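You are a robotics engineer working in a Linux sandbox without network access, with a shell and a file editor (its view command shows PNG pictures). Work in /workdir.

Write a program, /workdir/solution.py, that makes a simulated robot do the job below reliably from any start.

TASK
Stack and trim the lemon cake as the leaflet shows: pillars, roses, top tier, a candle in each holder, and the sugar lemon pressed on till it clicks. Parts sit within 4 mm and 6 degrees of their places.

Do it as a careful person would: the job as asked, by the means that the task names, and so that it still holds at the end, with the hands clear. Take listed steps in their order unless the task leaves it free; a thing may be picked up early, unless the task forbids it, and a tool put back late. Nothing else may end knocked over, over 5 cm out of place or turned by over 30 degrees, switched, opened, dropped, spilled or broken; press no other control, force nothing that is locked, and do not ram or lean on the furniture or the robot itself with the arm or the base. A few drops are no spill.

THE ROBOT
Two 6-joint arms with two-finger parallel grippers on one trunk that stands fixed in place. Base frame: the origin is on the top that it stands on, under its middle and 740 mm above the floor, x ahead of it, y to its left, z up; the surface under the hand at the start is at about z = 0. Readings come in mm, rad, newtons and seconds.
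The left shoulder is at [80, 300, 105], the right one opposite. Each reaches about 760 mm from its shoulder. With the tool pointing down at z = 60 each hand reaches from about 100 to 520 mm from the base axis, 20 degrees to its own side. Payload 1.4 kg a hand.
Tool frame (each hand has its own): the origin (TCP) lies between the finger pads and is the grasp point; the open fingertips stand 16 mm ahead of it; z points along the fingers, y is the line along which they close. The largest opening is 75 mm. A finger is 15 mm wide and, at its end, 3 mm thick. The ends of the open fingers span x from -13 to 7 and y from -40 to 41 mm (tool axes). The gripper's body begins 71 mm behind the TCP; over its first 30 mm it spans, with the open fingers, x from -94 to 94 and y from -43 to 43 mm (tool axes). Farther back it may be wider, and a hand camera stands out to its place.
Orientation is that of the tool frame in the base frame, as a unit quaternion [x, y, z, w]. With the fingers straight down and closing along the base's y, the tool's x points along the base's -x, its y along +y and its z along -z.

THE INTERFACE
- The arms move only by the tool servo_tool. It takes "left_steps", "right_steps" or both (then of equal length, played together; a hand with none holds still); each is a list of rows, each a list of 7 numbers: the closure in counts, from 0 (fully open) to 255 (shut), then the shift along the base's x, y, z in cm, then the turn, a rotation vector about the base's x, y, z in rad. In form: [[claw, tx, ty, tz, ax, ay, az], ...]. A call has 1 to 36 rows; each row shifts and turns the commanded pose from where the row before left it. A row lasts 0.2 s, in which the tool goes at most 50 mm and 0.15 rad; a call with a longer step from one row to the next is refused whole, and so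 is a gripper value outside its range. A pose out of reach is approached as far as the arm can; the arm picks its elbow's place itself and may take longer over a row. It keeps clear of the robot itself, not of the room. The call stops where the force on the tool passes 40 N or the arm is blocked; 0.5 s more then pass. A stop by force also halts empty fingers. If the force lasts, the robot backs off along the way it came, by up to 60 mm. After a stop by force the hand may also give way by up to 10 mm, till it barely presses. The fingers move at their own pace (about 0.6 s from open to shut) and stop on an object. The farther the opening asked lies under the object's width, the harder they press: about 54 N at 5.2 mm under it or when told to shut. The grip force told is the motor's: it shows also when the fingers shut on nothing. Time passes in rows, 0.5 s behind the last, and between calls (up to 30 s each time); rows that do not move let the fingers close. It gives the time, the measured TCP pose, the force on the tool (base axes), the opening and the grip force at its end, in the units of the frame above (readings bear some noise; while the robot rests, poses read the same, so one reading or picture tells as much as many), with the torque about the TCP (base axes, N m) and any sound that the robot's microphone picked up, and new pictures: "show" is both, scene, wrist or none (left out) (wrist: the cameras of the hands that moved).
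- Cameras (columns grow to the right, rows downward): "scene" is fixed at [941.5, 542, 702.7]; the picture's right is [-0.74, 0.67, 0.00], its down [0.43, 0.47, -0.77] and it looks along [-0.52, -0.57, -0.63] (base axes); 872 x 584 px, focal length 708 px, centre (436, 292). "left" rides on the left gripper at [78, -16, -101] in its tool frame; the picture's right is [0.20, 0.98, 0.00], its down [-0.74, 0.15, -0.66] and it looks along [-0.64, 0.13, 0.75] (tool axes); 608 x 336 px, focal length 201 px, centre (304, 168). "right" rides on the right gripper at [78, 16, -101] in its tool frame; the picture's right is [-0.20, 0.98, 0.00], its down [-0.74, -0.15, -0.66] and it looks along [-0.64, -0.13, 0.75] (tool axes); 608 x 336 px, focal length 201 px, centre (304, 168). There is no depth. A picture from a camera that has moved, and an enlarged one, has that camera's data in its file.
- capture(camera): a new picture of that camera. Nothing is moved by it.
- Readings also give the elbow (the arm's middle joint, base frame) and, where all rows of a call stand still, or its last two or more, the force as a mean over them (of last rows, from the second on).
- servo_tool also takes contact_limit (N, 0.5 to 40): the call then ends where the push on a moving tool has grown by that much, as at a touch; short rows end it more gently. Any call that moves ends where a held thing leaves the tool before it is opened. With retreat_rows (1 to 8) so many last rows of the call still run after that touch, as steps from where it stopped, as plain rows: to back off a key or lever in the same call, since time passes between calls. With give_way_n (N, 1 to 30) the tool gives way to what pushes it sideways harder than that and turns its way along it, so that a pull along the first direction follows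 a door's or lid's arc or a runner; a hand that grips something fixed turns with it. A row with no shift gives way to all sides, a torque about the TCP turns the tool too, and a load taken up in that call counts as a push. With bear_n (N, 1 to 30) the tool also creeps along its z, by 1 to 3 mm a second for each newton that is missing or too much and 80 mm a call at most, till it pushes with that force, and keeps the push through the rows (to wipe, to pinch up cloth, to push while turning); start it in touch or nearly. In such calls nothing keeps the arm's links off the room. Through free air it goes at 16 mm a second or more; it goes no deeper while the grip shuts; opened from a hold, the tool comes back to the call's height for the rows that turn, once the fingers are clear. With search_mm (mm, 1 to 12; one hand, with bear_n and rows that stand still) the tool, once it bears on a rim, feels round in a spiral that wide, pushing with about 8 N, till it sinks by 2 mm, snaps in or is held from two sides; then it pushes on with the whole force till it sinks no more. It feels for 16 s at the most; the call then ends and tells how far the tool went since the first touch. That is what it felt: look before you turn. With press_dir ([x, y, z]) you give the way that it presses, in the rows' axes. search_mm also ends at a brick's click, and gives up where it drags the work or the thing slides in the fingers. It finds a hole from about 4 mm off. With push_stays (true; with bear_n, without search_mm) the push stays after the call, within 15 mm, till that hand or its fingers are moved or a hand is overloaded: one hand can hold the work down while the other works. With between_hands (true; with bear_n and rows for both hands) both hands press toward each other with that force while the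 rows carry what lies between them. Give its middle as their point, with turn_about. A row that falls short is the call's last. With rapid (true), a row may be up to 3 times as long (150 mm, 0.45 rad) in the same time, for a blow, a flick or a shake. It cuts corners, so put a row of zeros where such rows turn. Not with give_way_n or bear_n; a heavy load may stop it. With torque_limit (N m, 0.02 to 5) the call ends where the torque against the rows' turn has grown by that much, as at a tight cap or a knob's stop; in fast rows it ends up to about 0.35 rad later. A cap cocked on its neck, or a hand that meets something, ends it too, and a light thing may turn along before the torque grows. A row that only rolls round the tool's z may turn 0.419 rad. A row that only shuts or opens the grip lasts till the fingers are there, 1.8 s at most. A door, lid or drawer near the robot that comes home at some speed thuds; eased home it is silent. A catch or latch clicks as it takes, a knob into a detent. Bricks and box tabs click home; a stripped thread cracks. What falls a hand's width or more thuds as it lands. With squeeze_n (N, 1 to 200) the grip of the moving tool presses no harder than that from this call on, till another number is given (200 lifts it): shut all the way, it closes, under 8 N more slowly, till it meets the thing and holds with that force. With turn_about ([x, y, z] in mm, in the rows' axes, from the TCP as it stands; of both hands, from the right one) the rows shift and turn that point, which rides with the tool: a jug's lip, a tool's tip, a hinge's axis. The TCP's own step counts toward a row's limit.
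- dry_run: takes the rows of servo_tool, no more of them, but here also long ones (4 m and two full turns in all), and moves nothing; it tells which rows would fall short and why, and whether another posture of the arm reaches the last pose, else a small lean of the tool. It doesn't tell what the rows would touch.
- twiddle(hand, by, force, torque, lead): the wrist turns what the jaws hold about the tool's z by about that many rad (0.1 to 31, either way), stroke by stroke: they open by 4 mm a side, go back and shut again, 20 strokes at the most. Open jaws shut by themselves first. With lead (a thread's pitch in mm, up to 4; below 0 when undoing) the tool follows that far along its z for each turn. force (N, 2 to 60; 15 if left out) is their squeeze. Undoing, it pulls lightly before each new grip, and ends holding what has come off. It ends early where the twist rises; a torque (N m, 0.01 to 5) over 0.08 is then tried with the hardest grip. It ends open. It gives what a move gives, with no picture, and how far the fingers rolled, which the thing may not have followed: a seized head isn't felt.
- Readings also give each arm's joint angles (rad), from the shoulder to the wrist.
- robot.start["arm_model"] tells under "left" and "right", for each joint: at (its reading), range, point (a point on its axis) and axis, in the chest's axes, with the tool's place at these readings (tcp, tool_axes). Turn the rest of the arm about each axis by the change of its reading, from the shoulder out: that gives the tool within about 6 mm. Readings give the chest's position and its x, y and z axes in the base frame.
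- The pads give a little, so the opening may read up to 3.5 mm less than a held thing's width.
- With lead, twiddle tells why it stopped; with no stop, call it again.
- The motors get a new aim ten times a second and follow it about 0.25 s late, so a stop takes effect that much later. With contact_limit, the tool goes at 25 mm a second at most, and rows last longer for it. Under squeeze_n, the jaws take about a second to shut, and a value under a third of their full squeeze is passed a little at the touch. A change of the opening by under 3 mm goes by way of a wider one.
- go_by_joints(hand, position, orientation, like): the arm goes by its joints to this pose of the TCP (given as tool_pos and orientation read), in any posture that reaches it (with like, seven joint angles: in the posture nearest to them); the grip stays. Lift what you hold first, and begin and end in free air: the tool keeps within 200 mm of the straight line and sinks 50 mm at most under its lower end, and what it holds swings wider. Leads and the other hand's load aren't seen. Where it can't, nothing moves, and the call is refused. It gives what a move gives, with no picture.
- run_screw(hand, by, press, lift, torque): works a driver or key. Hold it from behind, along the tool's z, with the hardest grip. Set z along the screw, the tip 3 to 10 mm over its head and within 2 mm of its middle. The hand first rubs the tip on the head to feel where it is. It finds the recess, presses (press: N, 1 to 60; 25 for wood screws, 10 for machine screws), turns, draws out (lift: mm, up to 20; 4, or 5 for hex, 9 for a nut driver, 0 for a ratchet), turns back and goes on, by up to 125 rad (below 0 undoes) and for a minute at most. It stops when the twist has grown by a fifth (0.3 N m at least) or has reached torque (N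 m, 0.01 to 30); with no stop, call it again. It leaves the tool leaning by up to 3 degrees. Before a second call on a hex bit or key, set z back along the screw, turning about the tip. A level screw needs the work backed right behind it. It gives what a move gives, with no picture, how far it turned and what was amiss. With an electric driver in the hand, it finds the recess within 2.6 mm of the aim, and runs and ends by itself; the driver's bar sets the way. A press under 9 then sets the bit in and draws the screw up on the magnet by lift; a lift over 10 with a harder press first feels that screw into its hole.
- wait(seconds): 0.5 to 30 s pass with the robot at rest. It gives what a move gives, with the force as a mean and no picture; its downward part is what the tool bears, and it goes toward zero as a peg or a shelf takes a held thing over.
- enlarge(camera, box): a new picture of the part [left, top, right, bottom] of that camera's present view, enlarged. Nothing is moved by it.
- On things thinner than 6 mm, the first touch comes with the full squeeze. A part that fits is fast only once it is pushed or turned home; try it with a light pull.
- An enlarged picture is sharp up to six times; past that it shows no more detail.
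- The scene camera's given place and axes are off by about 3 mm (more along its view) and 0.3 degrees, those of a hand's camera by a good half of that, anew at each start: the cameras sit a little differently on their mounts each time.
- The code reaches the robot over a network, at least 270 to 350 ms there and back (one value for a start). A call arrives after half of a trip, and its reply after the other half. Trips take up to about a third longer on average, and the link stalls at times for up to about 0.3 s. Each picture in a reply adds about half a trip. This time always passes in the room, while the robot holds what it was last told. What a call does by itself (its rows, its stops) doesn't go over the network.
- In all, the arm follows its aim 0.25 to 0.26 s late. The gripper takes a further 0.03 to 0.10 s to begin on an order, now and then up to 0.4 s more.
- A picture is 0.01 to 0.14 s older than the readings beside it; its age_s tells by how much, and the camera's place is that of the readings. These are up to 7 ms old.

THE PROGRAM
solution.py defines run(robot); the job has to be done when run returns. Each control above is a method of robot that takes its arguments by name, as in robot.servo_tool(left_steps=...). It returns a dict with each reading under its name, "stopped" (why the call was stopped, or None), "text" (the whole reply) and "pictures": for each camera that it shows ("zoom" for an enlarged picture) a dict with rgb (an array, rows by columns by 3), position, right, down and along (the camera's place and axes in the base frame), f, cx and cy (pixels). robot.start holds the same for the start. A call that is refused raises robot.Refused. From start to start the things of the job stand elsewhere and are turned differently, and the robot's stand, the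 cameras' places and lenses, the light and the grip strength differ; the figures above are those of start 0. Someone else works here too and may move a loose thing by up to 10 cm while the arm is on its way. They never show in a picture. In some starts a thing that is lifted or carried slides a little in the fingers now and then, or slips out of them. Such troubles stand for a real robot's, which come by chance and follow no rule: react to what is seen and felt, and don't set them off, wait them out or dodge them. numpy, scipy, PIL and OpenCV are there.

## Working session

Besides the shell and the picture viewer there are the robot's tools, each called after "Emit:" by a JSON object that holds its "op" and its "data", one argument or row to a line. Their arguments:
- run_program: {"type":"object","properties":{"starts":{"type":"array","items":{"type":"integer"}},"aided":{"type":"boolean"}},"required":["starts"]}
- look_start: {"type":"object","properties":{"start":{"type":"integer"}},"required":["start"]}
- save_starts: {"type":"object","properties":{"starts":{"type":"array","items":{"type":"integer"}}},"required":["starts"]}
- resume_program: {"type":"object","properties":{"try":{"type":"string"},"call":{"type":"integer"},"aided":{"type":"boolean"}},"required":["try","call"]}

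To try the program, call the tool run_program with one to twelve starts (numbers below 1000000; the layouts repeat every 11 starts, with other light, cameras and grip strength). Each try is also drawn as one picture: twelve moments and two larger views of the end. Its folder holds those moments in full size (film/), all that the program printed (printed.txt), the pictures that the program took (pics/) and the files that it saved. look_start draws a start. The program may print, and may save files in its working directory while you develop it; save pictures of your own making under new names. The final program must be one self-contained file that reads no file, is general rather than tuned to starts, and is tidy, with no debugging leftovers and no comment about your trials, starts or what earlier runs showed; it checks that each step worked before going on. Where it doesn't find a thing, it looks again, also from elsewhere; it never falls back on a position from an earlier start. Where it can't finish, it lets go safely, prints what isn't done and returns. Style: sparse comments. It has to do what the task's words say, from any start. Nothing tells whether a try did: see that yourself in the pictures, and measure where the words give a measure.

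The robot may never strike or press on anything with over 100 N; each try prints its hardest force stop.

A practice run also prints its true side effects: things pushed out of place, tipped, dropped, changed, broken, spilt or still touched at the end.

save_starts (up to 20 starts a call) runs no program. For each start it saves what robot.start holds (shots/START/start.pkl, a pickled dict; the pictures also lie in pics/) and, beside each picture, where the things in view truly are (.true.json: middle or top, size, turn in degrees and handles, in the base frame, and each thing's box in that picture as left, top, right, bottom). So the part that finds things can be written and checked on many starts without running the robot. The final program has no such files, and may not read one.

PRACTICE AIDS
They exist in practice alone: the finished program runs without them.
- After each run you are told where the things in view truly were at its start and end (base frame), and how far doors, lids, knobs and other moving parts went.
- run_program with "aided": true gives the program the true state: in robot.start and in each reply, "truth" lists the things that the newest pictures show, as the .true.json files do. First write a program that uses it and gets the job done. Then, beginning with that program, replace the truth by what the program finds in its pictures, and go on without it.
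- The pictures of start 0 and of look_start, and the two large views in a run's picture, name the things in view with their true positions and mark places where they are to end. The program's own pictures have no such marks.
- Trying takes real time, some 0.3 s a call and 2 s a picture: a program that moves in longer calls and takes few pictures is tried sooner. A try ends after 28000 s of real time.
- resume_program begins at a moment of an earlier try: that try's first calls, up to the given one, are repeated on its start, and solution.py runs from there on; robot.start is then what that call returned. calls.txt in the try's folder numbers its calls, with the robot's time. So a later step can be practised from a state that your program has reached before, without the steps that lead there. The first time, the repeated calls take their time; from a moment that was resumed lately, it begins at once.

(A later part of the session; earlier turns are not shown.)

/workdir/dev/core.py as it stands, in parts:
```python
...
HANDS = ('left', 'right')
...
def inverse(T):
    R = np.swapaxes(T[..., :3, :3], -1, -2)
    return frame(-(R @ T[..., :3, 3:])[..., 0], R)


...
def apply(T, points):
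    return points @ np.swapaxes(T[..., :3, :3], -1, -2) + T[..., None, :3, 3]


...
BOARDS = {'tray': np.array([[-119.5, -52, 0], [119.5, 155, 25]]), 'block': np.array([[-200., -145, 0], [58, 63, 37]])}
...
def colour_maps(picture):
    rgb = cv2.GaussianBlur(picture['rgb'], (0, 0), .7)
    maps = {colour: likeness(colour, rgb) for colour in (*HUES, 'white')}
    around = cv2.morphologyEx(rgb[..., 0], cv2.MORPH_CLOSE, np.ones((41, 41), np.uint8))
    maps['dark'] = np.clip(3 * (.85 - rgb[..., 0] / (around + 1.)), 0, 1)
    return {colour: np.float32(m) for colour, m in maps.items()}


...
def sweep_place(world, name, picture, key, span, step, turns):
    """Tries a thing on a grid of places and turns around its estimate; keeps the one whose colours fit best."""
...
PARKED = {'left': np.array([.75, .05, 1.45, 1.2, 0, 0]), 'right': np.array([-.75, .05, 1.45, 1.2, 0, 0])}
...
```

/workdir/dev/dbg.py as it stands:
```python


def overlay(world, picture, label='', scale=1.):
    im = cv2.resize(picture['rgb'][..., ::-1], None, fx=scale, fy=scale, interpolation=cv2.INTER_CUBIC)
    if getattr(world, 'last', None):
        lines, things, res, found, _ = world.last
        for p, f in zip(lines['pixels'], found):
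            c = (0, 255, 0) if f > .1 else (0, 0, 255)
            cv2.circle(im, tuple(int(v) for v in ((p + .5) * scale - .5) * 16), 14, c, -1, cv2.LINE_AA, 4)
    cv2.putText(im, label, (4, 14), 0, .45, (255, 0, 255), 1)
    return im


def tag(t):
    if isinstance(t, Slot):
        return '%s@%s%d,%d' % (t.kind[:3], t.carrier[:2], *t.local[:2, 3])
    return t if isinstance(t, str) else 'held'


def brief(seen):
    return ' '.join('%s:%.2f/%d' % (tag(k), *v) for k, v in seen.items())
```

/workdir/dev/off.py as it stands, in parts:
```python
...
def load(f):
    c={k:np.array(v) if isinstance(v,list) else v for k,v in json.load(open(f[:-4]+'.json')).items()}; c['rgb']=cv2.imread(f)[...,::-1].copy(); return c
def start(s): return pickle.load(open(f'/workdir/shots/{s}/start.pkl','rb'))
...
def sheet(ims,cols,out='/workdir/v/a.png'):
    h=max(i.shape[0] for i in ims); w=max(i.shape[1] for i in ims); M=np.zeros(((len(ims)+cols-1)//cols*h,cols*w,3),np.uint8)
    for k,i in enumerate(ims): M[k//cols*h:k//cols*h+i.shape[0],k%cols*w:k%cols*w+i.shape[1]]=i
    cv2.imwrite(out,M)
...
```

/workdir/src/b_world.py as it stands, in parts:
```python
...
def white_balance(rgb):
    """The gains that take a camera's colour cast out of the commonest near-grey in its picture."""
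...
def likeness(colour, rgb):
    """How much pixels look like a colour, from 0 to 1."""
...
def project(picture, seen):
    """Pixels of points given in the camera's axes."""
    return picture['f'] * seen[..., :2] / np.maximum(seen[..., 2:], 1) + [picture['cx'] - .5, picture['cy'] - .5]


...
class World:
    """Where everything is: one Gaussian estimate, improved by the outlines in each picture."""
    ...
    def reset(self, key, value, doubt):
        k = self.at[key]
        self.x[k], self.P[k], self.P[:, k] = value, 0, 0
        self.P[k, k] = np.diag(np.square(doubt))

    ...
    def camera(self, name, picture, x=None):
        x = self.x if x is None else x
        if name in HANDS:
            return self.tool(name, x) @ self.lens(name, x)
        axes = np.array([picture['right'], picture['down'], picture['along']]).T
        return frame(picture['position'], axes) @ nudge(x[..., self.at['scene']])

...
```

View /workdir/runs/028_start79/film.png

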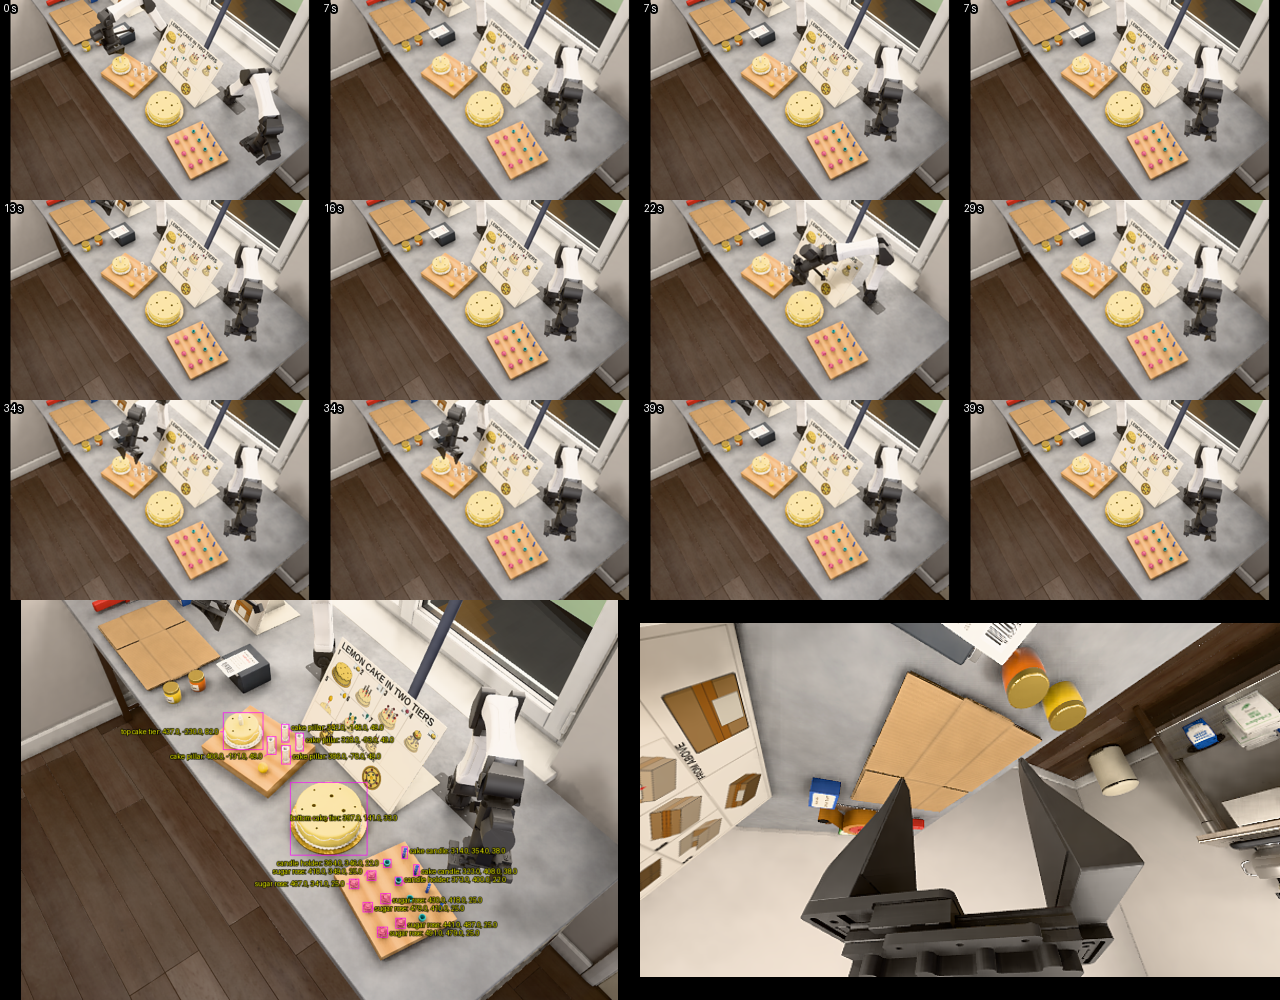

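```bash
cd /workdir && cat > dev/t79.py <<'E'
from off import *
d='/workdir/runs/028_start79/pics/'
S=start(2)
p0=load(d+'000_scene.png'); p=load(d+'004_scene.png')
g=white_balance(p0['rgb']); print('gains',g)
w=World(S)
for h in HANDS: w.q[h]=PARKED[h]
pb=dict(p,rgb=np.uint8(np.minimum(p['rgb']*g+.5,255)))
for key,m in {'cake': (450, 0), 'tray': (480, 320), 'block': (420, -260)}.items(): w.reset(key,(*m,np.pi/2),[30,30,.3])
for key in ('cake','tray','block'):
    turns = np.radians(np.arange(-40, 41, 10)) if key in BOARDS else [0]
    print(key,sweep_place(w,'scene',pb,key,260,10,turns), w.x[w.at[key]])
maps=colour_maps(pb)
sheet([p['rgb'][...,::-1],pb['rgb'][...,::-1]]+[np.uint8(np.dstack([maps[c]*255]*3)) for c in ('yellow','wood')],2)
hsv=cv2.cvtColor(np.float32(pb['rgb'])/255,cv2.COLOR_RGB2HSV)
for name,P in (('cake top',(397,141,66)),('cake side',(470,190,35)),('block',(450,-130,37)),('tray',(440,380,25)),('table',(300,600,0))):
    u,v=np.int32(project(pb,apply(inverse(w.camera('scene',pb)),np.array([P],float)))[0]); print(name,u,v,hsv[v-2:v+3,u-2:u+3].mean((0,1)),p['rgb'][v,u],pb['rgb'][v,u])
E
cd dev && python t79.py
```

```text
gains [1.   1.06 1.12]
cake 0.441541463136673 [510.   -70.     1.57]
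tray 0.449558680445989 [470.  420.    1.4]
block 0.37564991414546967 [ 380.   -100.      1.75]
cake top 449 297 [63.6   0.01  1.  ] [254 254 226] [254 255 253]
cake side 432 346 [61.71  0.25  1.  ] [246 246 165] [246 255 185]
block 345 226 [60.3   0.17  1.  ] [254 254 191] [254 255 214]
tray 512 418 [58.83  0.28  1.  ] [255 243 164] [255 255 184]
table 661 477 [215.15   0.04   0.91] [223 216 207] [223 228 232]
```

View /workdir/v/a.png

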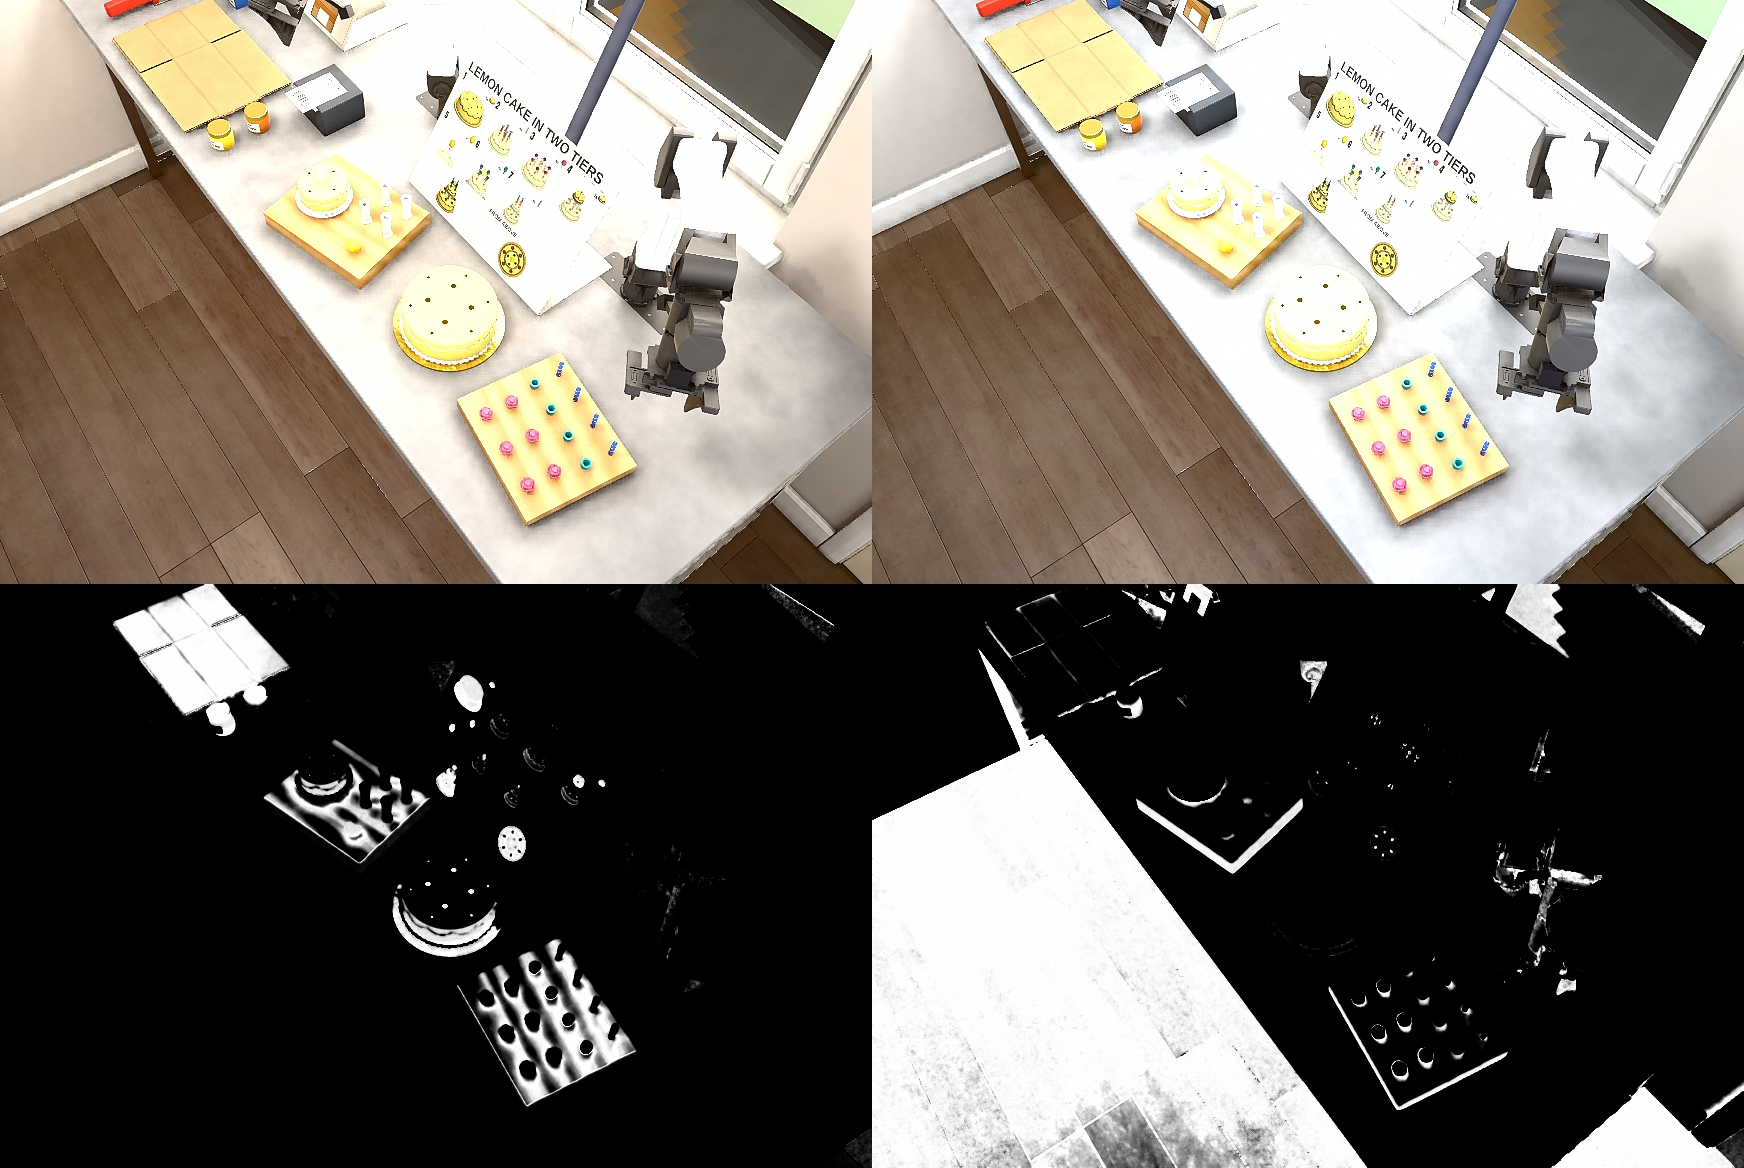

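Emit:
{"op": "save_starts", "data": {
  "starts": [1000,1001,1002,1003,1004,1005,1006,1007,1008,1009,1010,1011,1012,1013,1014,1015,1016,1017,1018,1019]
}}

```text
shots/1000: start.pkl, pics/000_scene.true.json, pics/000_right.true.json, pics/000_left.true.json
shots/1001: start.pkl, pics/000_scene.true.json, pics/000_right.true.json, pics/000_left.true.json
shots/1002: start.pkl, pics/000_scene.true.json, pics/000_right.true.json, pics/000_left.true.json
shots/1003: start.pkl, pics/000_scene.true.json, pics/000_right.true.json, pics/000_left.true.json
shots/1004: start.pkl, pics/000_scene.true.json, pics/000_right.true.json, pics/000_left.true.json
shots/1005: start.pkl, pics/000_scene.true.json, pics/000_right.true.json, pics/000_left.true.json
shots/1006: start.pkl, pics/000_scene.true.json, pics/000_right.true.json, pics/000_left.true.json
shots/1007: start.pkl, pics/000_scene.true.json, pics/000_right.true.json, pics/000_left.true.json
shots/1008: start.pkl, pics/000_scene.true.json, pics/000_right.true.json, pics/000_left.true.json
shots/1009: start.pkl, pics/000_scene.true.json, pics/000_right.true.json, pics/000_left.true.json
shots/1010: start.pkl, pics/000_scene.true.json, pics/000_right.true.json, pics/000_left.true.json
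shots/1011: start.pkl, pics/000_scene.true.json, pics/000_right.true.json, pics/000_left.true.json
shots/1012: start.pkl, pics/000_scene.true.json, pics/000_right.true.json, pics/000_left.true.json
shots/1013: start.pkl, pics/000_scene.true.json, pics/000_right.true.json, pics/000_left.true.json
shots/1014: start.pkl, pics/000_scene.true.json, pics/000_right.true.json, pics/000_left.true.json
shots/1015: start.pkl, pics/000_scene.true.json, pics/000_right.true.json, pics/000_left.true.json
shots/1016: start.pkl, pics/000_scene.true.json, pics/000_right.true.json, pics/000_left.true.json
shots/1017: start.pkl, pics/000_scene.true.json, pics/000_right.true.json, pics/000_left.true.json
shots/1018: start.pkl, pics/000_scene.true.json, pics/000_right.true.json, pics/000_left.true.json
shots/1019: start.pkl, pics/000_scene.true.json, pics/000_right.true.json, pics/000_left.true.json
```

```bash
cd /workdir; ls shots | wc -l; ls runs | wc -l; df -h /workdir | tail -1; cat dev/twb.py | head -40
```

```text
40
113
/dev/vda        252G   18G   64G  22% /
from off import *
import core,copy,collections
OLD={'yellow': (50, 10), 'wood': (31, 9), 'pink': (350, 26), 'teal': (162, 32), 'blue': (215, 24), 'green': (90, 30)}; NEW=dict(HUES)
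for run in sys.argv[1:]:
    d='/workdir/runs/'+run
    gains={c:white_balance(cv2.imread(f'{d}/pics/000_{c}.png')[...,::-1]) for c in ('scene','left','right')}
    N=len(glob.glob(d+'/s*.pkl')); R=collections.defaultdict(list)
    for n in list(range(8,min(N,470),5))+[427,441,232]:
        if n>N: continue
        r=[]
        for H,bal in ((OLD,0),(NEW,1)):
            core.HUES.update(H); w,name,pic,a=state(run,n)
            if bal: pic['rgb']=np.uint8(np.minimum(pic['rgb']*gains[name]+.5,255))
            seen=w.observe(name,pic,search=name!='scene'); r.append((seen,w))
        for t in r[0][0]:
            k=t.kind if isinstance(t,Slot) else 'held' if isinstance(t,tuple) else t
            t2=next((u for u in r[1][0] if tag(u)==tag(t)),None)
            if t2 is not None and r[0][0][t][1]>20: R[name[0]+':'+k].append((r[0][0][t][0],r[1][0][t2][0]))
        if name!='scene': R['shift'].append((norm((r[0][1].tool(name)-r[1][1].tool(name))[:3,3]-(r[0][1].pose('cake')-r[1][1].pose('cake'))[:3,3]),0))
    print(run,'shift',np.percentile(np.array(R.pop('shift'))[:,0],[50,90,100]),' '.join('%s %d>%d'%(k,*(100*np.percentile(v,20,axis=0))) for k,v in sorted(R.items()) if len(v)>2))
```

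Emit:
{"op": "save_starts", "data": {
  "starts": [1020,1021,1022,1023,1024,1025,1026,1027,1028,1029,1030,1031,1032,1033,1034,1035,1036,1037,1038,1039]
}}

```text
shots/1020: start.pkl, pics/000_scene.true.json, pics/000_right.true.json, pics/000_left.true.json
shots/1021: start.pkl, pics/000_scene.true.json, pics/000_right.true.json, pics/000_left.true.json
shots/1022: start.pkl, pics/000_scene.true.json, pics/000_right.true.json, pics/000_left.true.json
shots/1023: start.pkl, pics/000_scene.true.json, pics/000_right.true.json, pics/000_left.true.json
shots/1024: start.pkl, pics/000_scene.true.json, pics/000_right.true.json, pics/000_left.true.json
shots/1025: start.pkl, pics/000_scene.true.json, pics/000_right.true.json, pics/000_left.true.json
shots/1026: start.pkl, pics/000_scene.true.json, pics/000_right.true.json, pics/000_left.true.json
shots/1027: start.pkl, pics/000_scene.true.json, pics/000_right.true.json, pics/000_left.true.json
shots/1028: start.pkl, pics/000_scene.true.json, pics/000_right.true.json, pics/000_left.true.json
shots/1029: start.pkl, pics/000_scene.true.json, pics/000_right.true.json, pics/000_left.true.json
shots/1030: start.pkl, pics/000_scene.true.json, pics/000_right.true.json, pics/000_left.true.json
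shots/1031: start.pkl, pics/000_scene.true.json, pics/000_right.true.json, pics/000_left.true.json
shots/1032: start.pkl, pics/000_scene.true.json, pics/000_right.true.json, pics/000_left.true.json
shots/1033: start.pkl, pics/000_scene.true.json, pics/000_right.true.json, pics/000_left.true.json
shots/1034: start.pkl, pics/000_scene.true.json, pics/000_right.true.json, pics/000_left.true.json
shots/1035: start.pkl, pics/000_scene.true.json, pics/000_right.true.json, pics/000_left.true.json
shots/1036: start.pkl, pics/000_scene.true.json, pics/000_right.true.json, pics/000_left.true.json
shots/1037: start.pkl, pics/000_scene.true.json, pics/000_right.true.json, pics/000_left.true.json
shots/1038: start.pkl, pics/000_scene.true.json, pics/000_right.true.json, pics/000_left.true.json
shots/1039: start.pkl, pics/000_scene.true.json, pics/000_right.true.json, pics/000_left.true.json
```

Emit:
{"op": "save_starts", "data": {
  "starts": [1040,1041,1042,1043,1044,1045,1046,1047,1048,1049,1050,1051,1052,1053,1054,1055,1056,1057,1058,1059]
}}

```text
shots/1040: start.pkl, pics/000_scene.true.json, pics/000_right.true.json, pics/000_left.true.json
shots/1041: start.pkl, pics/000_scene.true.json, pics/000_right.true.json, pics/000_left.true.json
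shots/1042: start.pkl, pics/000_scene.true.json, pics/000_right.true.json, pics/000_left.true.json
shots/1043: start.pkl, pics/000_scene.true.json, pics/000_right.true.json, pics/000_left.true.json
shots/1044: start.pkl, pics/000_scene.true.json, pics/000_right.true.json, pics/000_left.true.json
shots/1045: start.pkl, pics/000_scene.true.json, pics/000_right.true.json, pics/000_left.true.json
shots/1046: start.pkl, pics/000_scene.true.json, pics/000_right.true.json, pics/000_left.true.json
shots/1047: start.pkl, pics/000_scene.true.json, pics/000_right.true.json, pics/000_left.true.json
shots/1048: start.pkl, pics/000_scene.true.json, pics/000_right.true.json, pics/000_left.true.json
shots/1049: start.pkl, pics/000_scene.true.json, pics/000_right.true.json, pics/000_left.true.json
shots/1050: start.pkl, pics/000_scene.true.json, pics/000_right.true.json, pics/000_left.true.json
shots/1051: start.pkl, pics/000_scene.true.json, pics/000_right.true.json, pics/000_left.true.json
shots/1052: start.pkl, pics/000_scene.true.json, pics/000_right.true.json, pics/000_left.true.json
shots/1053: start.pkl, pics/000_scene.true.json, pics/000_right.true.json, pics/000_left.true.json
shots/1054: start.pkl, pics/000_scene.true.json, pics/000_right.true.json, pics/000_left.true.json
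shots/1055: start.pkl, pics/000_scene.true.json, pics/000_right.true.json, pics/000_left.true.json
shots/1056: start.pkl, pics/000_scene.true.json, pics/000_right.true.json, pics/000_left.true.json
shots/1057: start.pkl, pics/000_scene.true.json, pics/000_right.true.json, pics/000_left.true.json
shots/1058: start.pkl, pics/000_scene.true.json, pics/000_right.true.json, pics/000_left.true.json
shots/1059: start.pkl, pics/000_scene.true.json, pics/000_right.true.json, pics/000_left.true.json
```

Emit:
{"op": "save_starts", "data": {
  "starts": [1060,1061,1062,1063,1064,1065,1066,1067,1068,1069,1070,1071,1072,1073,1074,1075,1076,1077,1078,1079]
}}

```text
shots/1060: start.pkl, pics/000_scene.true.json, pics/000_right.true.json, pics/000_left.true.json
shots/1061: start.pkl, pics/000_scene.true.json, pics/000_right.true.json, pics/000_left.true.json
shots/1062: start.pkl, pics/000_scene.true.json, pics/000_right.true.json, pics/000_left.true.json
shots/1063: start.pkl, pics/000_scene.true.json, pics/000_right.true.json, pics/000_left.true.json
shots/1064: start.pkl, pics/000_scene.true.json, pics/000_right.true.json, pics/000_left.true.json
shots/1065: start.pkl, pics/000_scene.true.json, pics/000_right.true.json, pics/000_left.true.json
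shots/1066: start.pkl, pics/000_scene.true.json, pics/000_right.true.json, pics/000_left.true.json
shots/1067: start.pkl, pics/000_scene.true.json, pics/000_right.true.json, pics/000_left.true.json
shots/1068: start.pkl, pics/000_scene.true.json, pics/000_right.true.json, pics/000_left.true.json
shots/1069: start.pkl, pics/000_scene.true.json, pics/000_right.true.json, pics/000_left.true.json
shots/1070: start.pkl, pics/000_scene.true.json, pics/000_right.true.json, pics/000_left.true.json
shots/1071: start.pkl, pics/000_scene.true.json, pics/000_right.true.json, pics/000_left.true.json
shots/1072: start.pkl, pics/000_scene.true.json, pics/000_right.true.json, pics/000_left.true.json
shots/1073: start.pkl, pics/000_scene.true.json, pics/000_right.true.json, pics/000_left.true.json
shots/1074: start.pkl, pics/000_scene.true.json, pics/000_right.true.json, pics/000_left.true.json
shots/1075: start.pkl, pics/000_scene.true.json, pics/000_right.true.json, pics/000_left.true.json
shots/1076: start.pkl, pics/000_scene.true.json, pics/000_right.true.json, pics/000_left.true.json
shots/1077: start.pkl, pics/000_scene.true.json, pics/000_right.true.json, pics/000_left.true.json
shots/1078: start.pkl, pics/000_scene.true.json, pics/000_right.true.json, pics/000_left.true.json
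shots/1079: start.pkl, pics/000_scene.true.json, pics/000_right.true.json, pics/000_left.true.json
```

Emit:
{"op": "save_starts", "data": {
  "starts": [1080,1081,1082,1083,1084,1085,1086,1087,1088,1089,1090,1091,1092,1093,1094,1095,1096,1097,1098,79]
}}

```text
shots/1080: start.pkl, pics/000_scene.true.json, pics/000_right.true.json, pics/000_left.true.json
shots/1081: start.pkl, pics/000_scene.true.json, pics/000_right.true.json, pics/000_left.true.json
shots/1082: start.pkl, pics/000_scene.true.json, pics/000_right.true.json, pics/000_left.true.json
shots/1083: start.pkl, pics/000_scene.true.json, pics/000_right.true.json, pics/000_left.true.json
shots/1084: start.pkl, pics/000_scene.true.json, pics/000_right.true.json, pics/000_left.true.json
shots/1085: start.pkl, pics/000_scene.true.json, pics/000_right.true.json, pics/000_left.true.json
shots/1086: start.pkl, pics/000_scene.true.json, pics/000_right.true.json, pics/000_left.true.json
shots/1087: start.pkl, pics/000_scene.true.json, pics/000_right.true.json, pics/000_left.true.json
shots/1088: start.pkl, pics/000_scene.true.json, pics/000_right.true.json, pics/000_left.true.json
shots/1089: start.pkl, pics/000_scene.true.json, pics/000_right.true.json, pics/000_left.true.json
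shots/1090: start.pkl, pics/000_scene.true.json, pics/000_right.true.json, pics/000_left.true.json
shots/1091: start.pkl, pics/000_scene.true.json, pics/000_right.true.json, pics/000_left.true.json
shots/1092: start.pkl, pics/000_scene.true.json, pics/000_right.true.json, pics/000_left.true.json
shots/1093: start.pkl, pics/000_scene.true.json, pics/000_right.true.json, pics/000_left.true.json
shots/1094: start.pkl, pics/000_scene.true.json, pics/000_right.true.json, pics/000_left.true.json
shots/1095: start.pkl, pics/000_scene.true.json, pics/000_right.true.json, pics/000_left.true.json
shots/1096: start.pkl, pics/000_scene.true.json, pics/000_right.true.json, pics/000_left.true.json
shots/1097: start.pkl, pics/000_scene.true.json, pics/000_right.true.json, pics/000_left.true.json
shots/1098: start.pkl, pics/000_scene.true.json, pics/000_right.true.json, pics/000_left.true.json
shots/79: start.pkl, pics/000_scene.true.json, pics/000_right.true.json, pics/000_left.true.json
```

```bash
cd /workdir && cat > dev/expo.py <<'E'
from off import *
import os,re
dirs={}
for d in sorted(glob.glob('/workdir/runs/*_start*')):
    if os.path.exists(d+'/pics/000_scene.png') and os.path.exists(d+'/pics/000_left.png'): dirs.setdefault(int(d.split('start')[1].split('_')[0]),d)
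for d in glob.glob('/workdir/shots/*'): dirs[int(d.split('/')[-1])]=d
rows=[]
for n,d in sorted(dirs.items()):
    for c in ('scene','left','right'):
        rgb=cv2.imread(f'{d}/pics/000_{c}.png')[...,::-1]; g=white_balance(rgb)
        f=np.float32(rgb); grey=f.mean(-1)
        res=grey-cv2.medianBlur(grey,3); 
        rows.append((n,c,(rgb.max(-1)>=250).mean(),np.percentile(grey,75),np.log(g[2]/g[0]),np.log(g[1]/np.sqrt(g[0]*g[2])),np.abs(res).mean(),d))
pickle.dump(rows,open('/workdir/dev/expo.pkl','wb'))
print(len(dirs))
for c in ('scene','left','right'):
    R=[r for r in rows if r[1]==c]
    for k,name in ((2,'clipped'),(3,'p75'),(4,'warm'),(5,'green'),(6,'grain')):
        v=np.array([r[k] for r in R]); o=np.argsort(v)
        print(c,name,np.percentile(v,[0,5,25,50,75,95,100]),'low',[R[i][0] for i in o[:5]],'high',[R[i][0] for i in o[::-1][:8]])
E
cd dev && python expo.py
```

```text
186
scene clipped [0.   0.   0.01 0.03 0.07 0.14 0.35] low [1035, 1058, 1083, 54, 1018] high [79, 8, 1, 1001, 77, 56, 1072, 74]
scene p75 [135.33 158.83 172.   178.67 186.33 198.   241.33] low [1035, 54, 34, 1058, 1083] high [79, 1046, 8, 25, 1, 71, 1065, 1092]
scene warm [-0.08 -0.01  0.03  0.05  0.08  0.13  0.24] low [1059, 1046, 48, 7, 18] high [1001, 1012, 57, 81, 1008, 1017, 1050, 1000]
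scene green [-0.03 -0.02 -0.01 -0.    0.    0.01  0.04] low [1011, 7, 31, 1027, 1016] high [1001, 1050, 75, 82, 1012, 67, 42, 1022]
scene grain [1.12 1.27 1.48 1.94 2.72 3.24 3.72] low [12, 1098, 43, 1080, 1058] high [1029, 61, 25, 1046, 7, 1079, 1053, 40]
left clipped [0.   0.   0.   0.   0.04 0.1  0.18] low [3, 4, 9, 8, 14] high [86, 1088, 1001, 1067, 65, 1062, 50, 84]
left p75 [122.67 141.   150.42 158.   166.58 177.42 213.33] low [22, 2, 3, 1069, 26] high [86, 1002, 1080, 1072, 1028, 24, 1088, 65]
left warm [-0.1  -0.02  0.02  0.05  0.08  0.11  0.2 ] low [1034, 1032, 1019, 43, 38] high [1009, 1012, 1074, 42, 85, 31, 1058, 1065]
left green [-0.03 -0.02 -0.01 -0.    0.    0.01  0.03] low [1092, 1088, 46, 87, 1049] high [1046, 85, 63, 1067, 1001, 65, 50, 1047]
left grain [0.54 0.59 0.75 0.97 1.41 1.97 2.41] low [49, 75, 79, 66, 26] high [44, 1078, 1058, 1064, 86, 1023, 33, 1082]
right clipped [0.   0.   0.   0.04 0.11 0.19 0.29] low [1, 3, 6, 14, 15] high [57, 1020, 79, 1059, 1028, 82, 1038, 66]
right p75 [106.33 149.17 168.67 179.17 185.33 198.17 211.33] low [1014, 1019, 3, 58, 61] high [0, 1020, 1038, 1028, 1059, 79, 82, 57]
right warm [-0.08 -0.01  0.04  0.08  0.11  0.16  0.35] low [1054, 1064, 76, 0, 1063] high [66, 22, 84, 7, 1049, 69, 1026, 1047]
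right green [-0.09 -0.02 -0.01 -0.    0.    0.01  0.04] low [22, 1066, 1054, 1064, 63] high [66, 84, 1086, 1024, 57, 1018, 1068, 32]
right grain [0.54 0.62 0.82 1.13 1.57 2.38 2.83] low [1, 1019, 1063, 1044, 1014] high [1022, 1057, 1056, 1042, 12, 1026, 1034, 79]
```

```bash
cd /workdir/dev && cat > ext.py <<'E'
from off import *
rows=pickle.load(open('expo.pkl','rb')); D={r[0]:r[-1] for r in rows}
c=sys.argv[1]; ims=[]
for n in map(int,sys.argv[2:]):
    im=cv2.imread(f'{D[n]}/pics/000_{c}.png'); 
    if c=='scene': im=im[100:540,200:750]
    im=cv2.resize(im,None,fx=.75,fy=.75,interpolation=cv2.INTER_AREA); cv2.putText(im,f'{c} {n}',(4,16),0,.55,(0,0,255),2); ims.append(im)
sheet(ims,4,f'/workdir/v/{c}.png')
E
python ext.py scene 1046 8 25 1001 1012 1035 54 1059 1072 1058 1065 1092; python ext.py left 86 1002 1080 1072 1088 1009 1034 22; python ext.py right 0 1020 1038 1028 1014 1019 1054 1049; python -c "
import cv2,numpy as np
cv2.imwrite('/workdir/v/b.png',np.vstack([cv2.imread('/workdir/v/left.png'),cv2.imread('/workdir/v/right.png')]))"
```

```text
(no output)
```

View /workdir/v/scene.png

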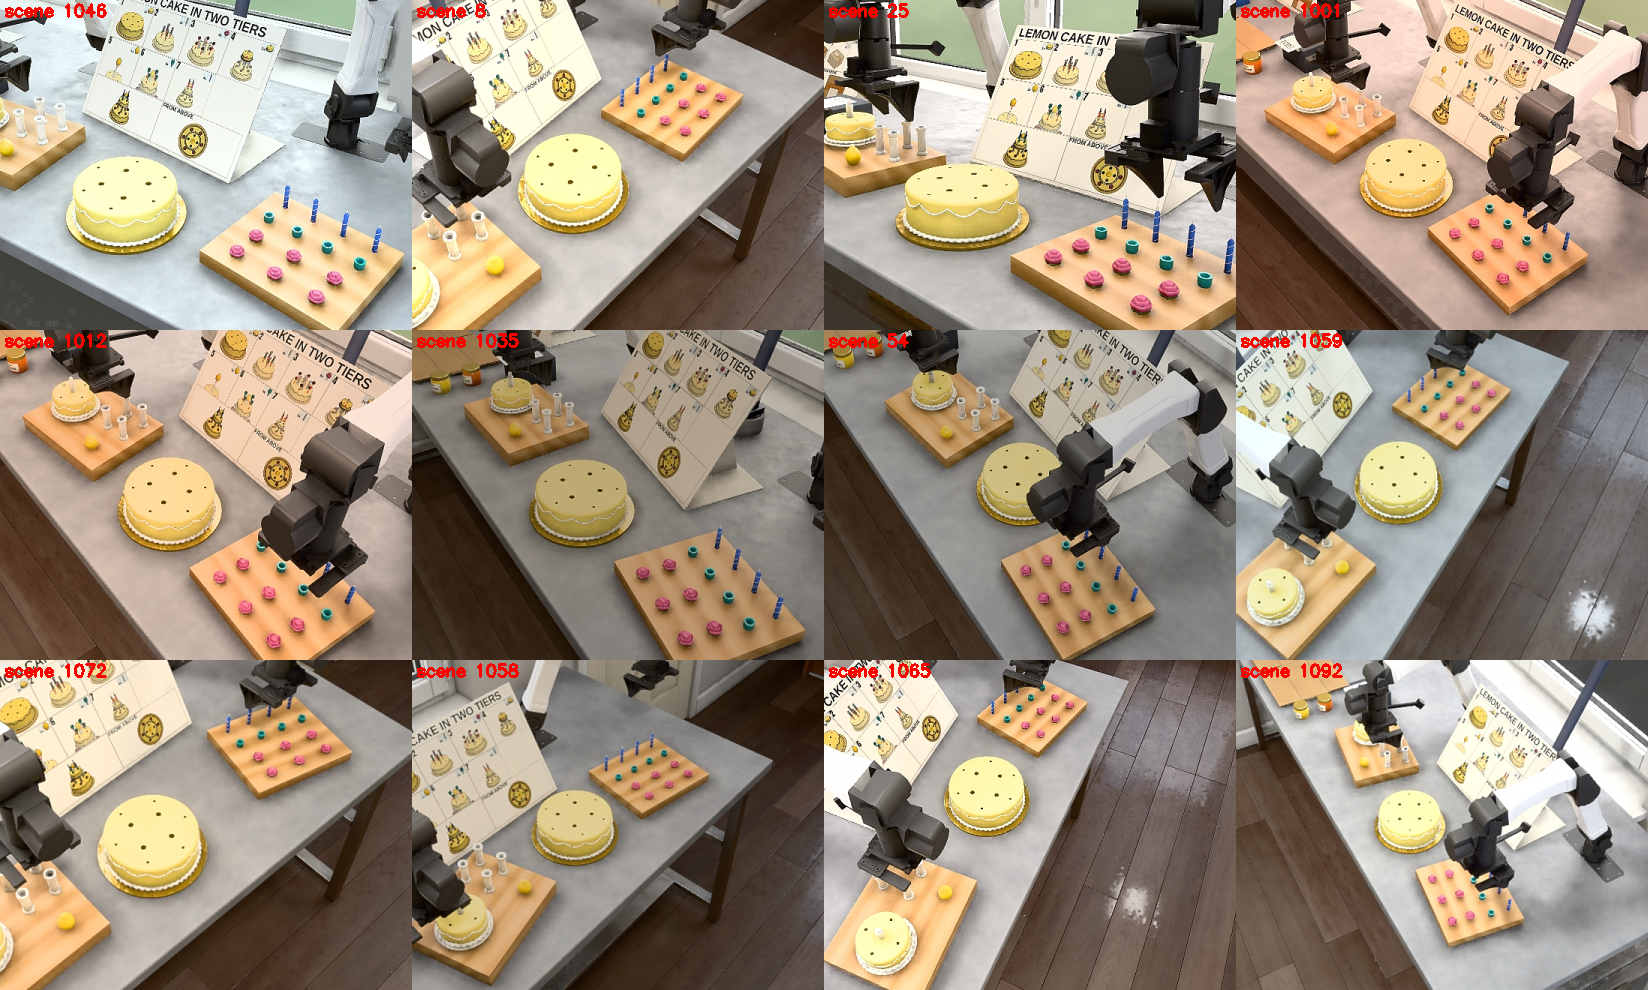

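View /workdir/v/b.png

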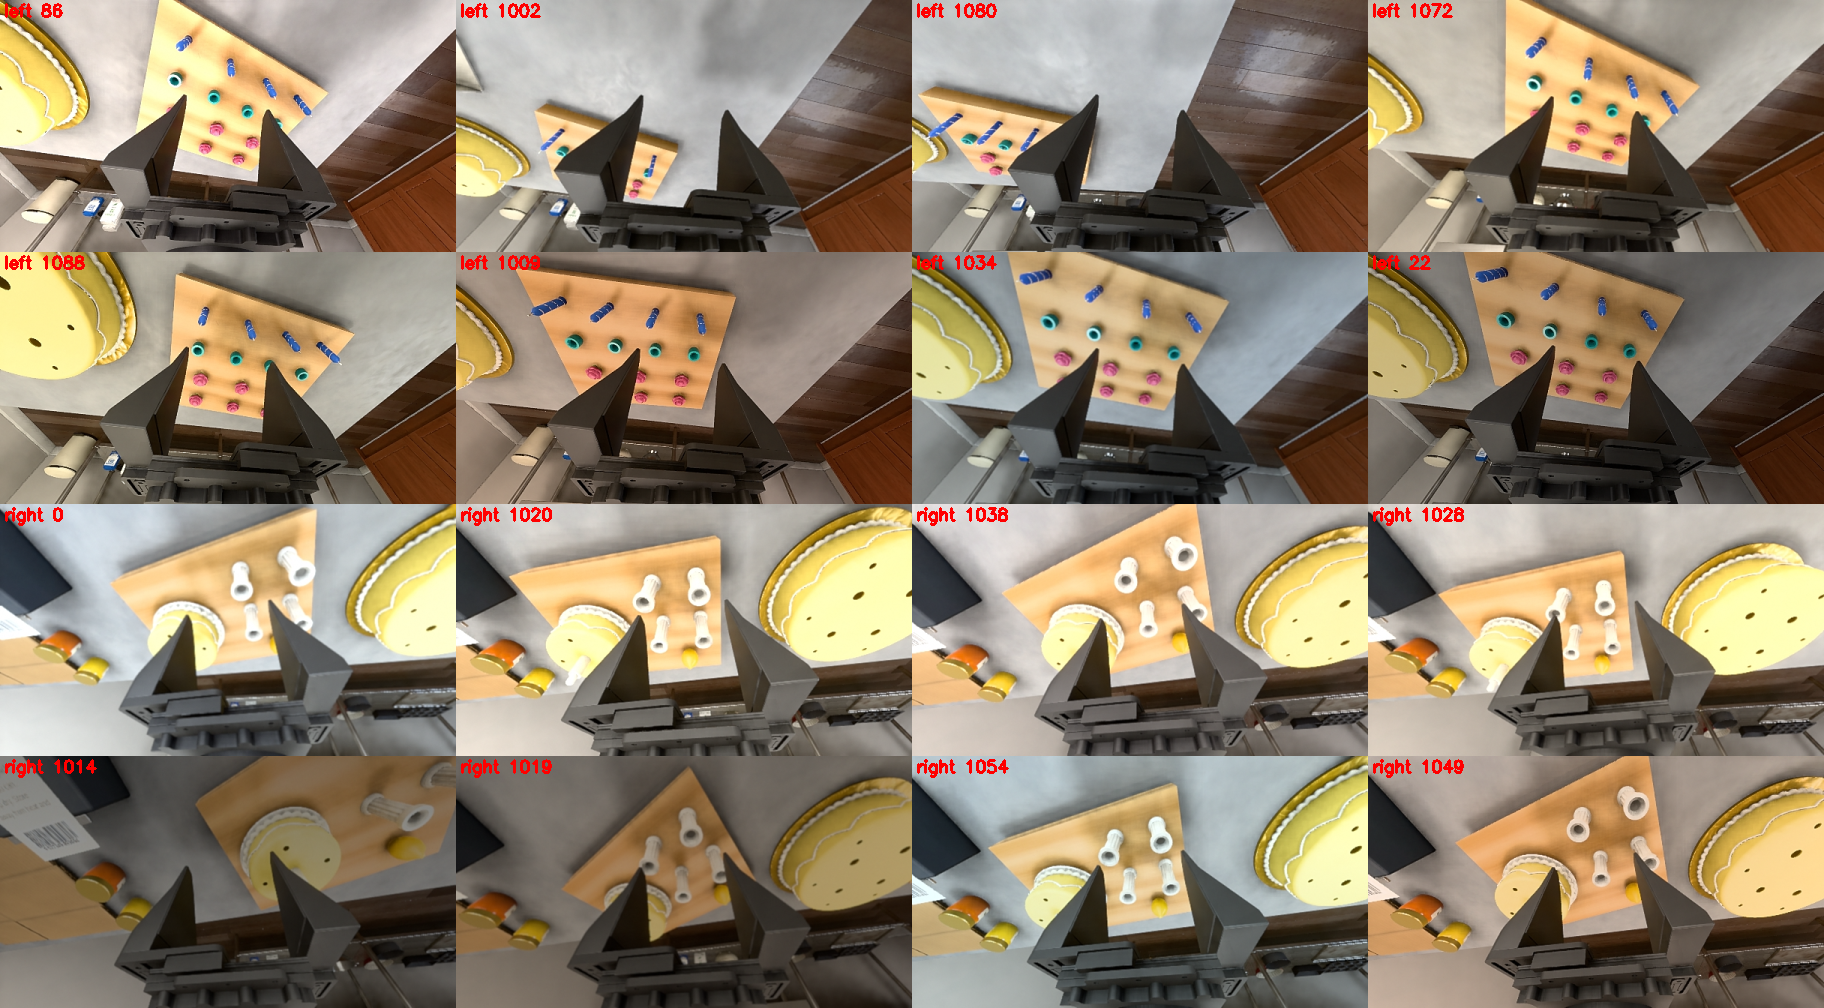

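```bash
cd /workdir
python - <<'E'
import glob,re,collections,numpy as np
S=collections.defaultdict(list)
for d in sorted(glob.glob('/workdir/runs/02[07]_*'))+sorted(glob.glob('/workdir/runs/019_*')):
    for l in open(d+'/log.txt'):
        if ' check ' in l or l.startswith('check'):
            for k,s,a in re.findall(r'(\w+) ([\d.]+)/(\d+)',l):
                if int(a)>10: S[k].append((float(s),int(a),d[-11:]))
for k,v in S.items():
    s=np.array([x[0] for x in v]); print(k,len(v),np.percentile(s,[0,.5,1,5,25,50]).round(2),[x for x in sorted(v) if x[0]<.62][:14])
E
cat dev/log.py | head -60; grep -n "likeness\|gains\|balanced" src/*.py dev/dbg.py dev/mock.py
```

```text
cake 1859 [0.13 0.48 0.49 0.85 0.88 0.9 ] [(0.13, 237, '019_start52'), (0.47, 346, '019_start45'), (0.47, 347, '019_start45'), (0.47, 348, '019_start45'), (0.47, 348, '019_start45'), (0.47, 349, '019_start45'), (0.47, 349, '019_start45'), (0.48, 344, '019_start45'), (0.48, 347, '019_start45'), (0.48, 349, '019_start45'), (0.48, 349, '019_start45'), (0.48, 349, '019_start45'), (0.48, 349, '019_start45'), (0.48, 349, '019_start45')]
tray 1864 [0.58 0.63 0.67 0.72 0.86 0.9 ] [(0.58, 120, '027_start84'), (0.6, 120, '027_start84'), (0.61, 114, '020_start73'), (0.61, 120, '020_start73')]
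block 1864 [0.79 0.86 0.89 0.93 0.98 1.  ] []
tier 1023 [0.46 0.84 0.84 0.85 0.89 0.93] [(0.46, 35, '019_start45')]
lemon 1801 [0.73 0.75 0.75 0.8  0.89 0.95] []


import pickle, time, traceback, copy, os
np.set_printoptions(precision=2, suppress=True, linewidth=200)
_LOG = {'n': 0, 'calls': 0, 't': 0., 't0': time.time()}
def _w(*words):
    f = lambda w: '%.2f' % w if isinstance(w, float) else tag(w) if isinstance(w, Slot) else str(np.array(w)) if isinstance(w, (tuple, list)) else str(w)
    with open('log.txt', 'a') as o: o.write('%4d %5.0f %s\n' % (_LOG['calls'], _LOG['t'], ' '.join(map(f, words))))
note = _w
_observe = World.observe
def _obs(self, name, picture, *a, **k):
    n = _LOG['n'] = _LOG['n'] + 1
    self.last = None
    if _LOG.get('pic') is not picture:
        _LOG['pic'], _LOG['k'] = picture, n
        cv2.imwrite('i%03d.png' % n, picture['rgb'][..., ::-1])
    before = copy.deepcopy(self)
    r = _observe(self, name, picture, *a, **k)
    cv2.imwrite('o%03d.jpg' % n, overlay(self, picture, str(n)))
    d = dict(before.__dict__); d['stock'] = {q: [s.filled for s in v] for q, v in d['stock'].items()}; d['goal'] = {q: [s.filled for s in v] for q, v in d['goal'].items()}; d.pop('rng'); d['askew'] = None; d['last'] = None
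    pickle.dump((d, name, {q: v for q, v in picture.items() if q != 'rgb'}, _LOG['k'], [x for x in a if not isinstance(x, Slot)], self.x), open('s%03d.pkl' % n, 'wb'))
    _w('  obs', n, name, '%.1f' % self.last[4] if self.last else '-')
    return r
World.observe = _obs
_move = Arm.move
def _mv(self, path, speed, learn=1.):
    w, h = self.world, self.hand; q0 = w.q[h].copy(); sag = self.sag.copy()
    r = _move(self, path, speed, learn)
    T = forward(w.base[h], np.array([q0, path[-1], w.q[h]]))[:, :3, 3]
    f = lambda v, k='%.0f': ' '.join(k % x for x in v)
    with open('moves.txt', 'a') as o:
        o.write('%d %s L%.1f | want %s | miss %s | dq %s | eq %s | sag %s | F %s\n' % (_LOG['calls'], h[0], learn, f(T[1] - T[0], '%.1f'), f(T[2] - T[1], '%.1f'), f((path[-1] - q0) * 1000), f((w.q[h] - path[-1]) * 1000), f(sag * 1000), f(self.reply[h + '_ft_force'])))
    return r
Arm.move = _mv
class _Counted:
    def __init__(s, r): s._r = r; s.start = r.start; s.Refused = r.Refused
    def __getattr__(s, n):
        def f(**k):
            r = getattr(s._r, n)(**k); _LOG['calls'] += 1; _LOG['t'] = r.get('time', _LOG['t'])
            extra = [l for l in r['text'].split('\n') if not l.startswith(('hardest press', 'stops so far', 'left_', 'right_', 'time', 'chest', 'left joints', 'right joints'))]
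            if n == 'go_by_joints': _w('  REPLY anchored')
            if n == 'servo_tool' and (r['stopped'] or extra): _w('  REPLY', r['stopped'], ' | '.join(extra)[:300])
            return r
        return f
_run = run
def run(robot):
    try:
        _run(_Counted(robot))
    except Exception:
        _w(traceback.format_exc()); print(traceback.format_exc()[-150:])
    print('real %.0f s' % (time.time() - _LOG['t0']))
src/b_world.py:10:    """The gains that take a camera's colour cast out of the commonest near-grey in its picture."""
src/b_world.py:20:def likeness(colour, rgb):
src/b_world.py:92:            like = likeness(colour, rgb[rows])
src/c_survey.py:15:    maps = {colour: likeness(colour, rgb) for colour in (*HUES, 'white')}
src/c_survey.py:25:    yellow = cv2.GaussianBlur(yellow * np.float32(likeness('yellow', rgb)), (0, 0), 1.5)
src/f_sight.py:11:        self.gains = {name: white_balance(picture['rgb']) for name, picture in self.wide.items()}
src/f_sight.py:15:    def balanced(self, name, picture):
src/f_sight.py:16:        return dict(picture, rgb=np.uint8(np.minimum(picture['rgb'] * self.gains[name] + .5, 255)))
src/f_sight.py:19:        self.wide[name] = self.balanced(name, self.robot.capture(camera=name)['pictures'][name])
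src/f_sight.py:25:        return self.balanced(name, self.robot.enlarge(camera=name, box=box)['pictures']['zoom'])
src/f_sight.py:170:        odd = likeness(main.colour, rgb) > .4
```

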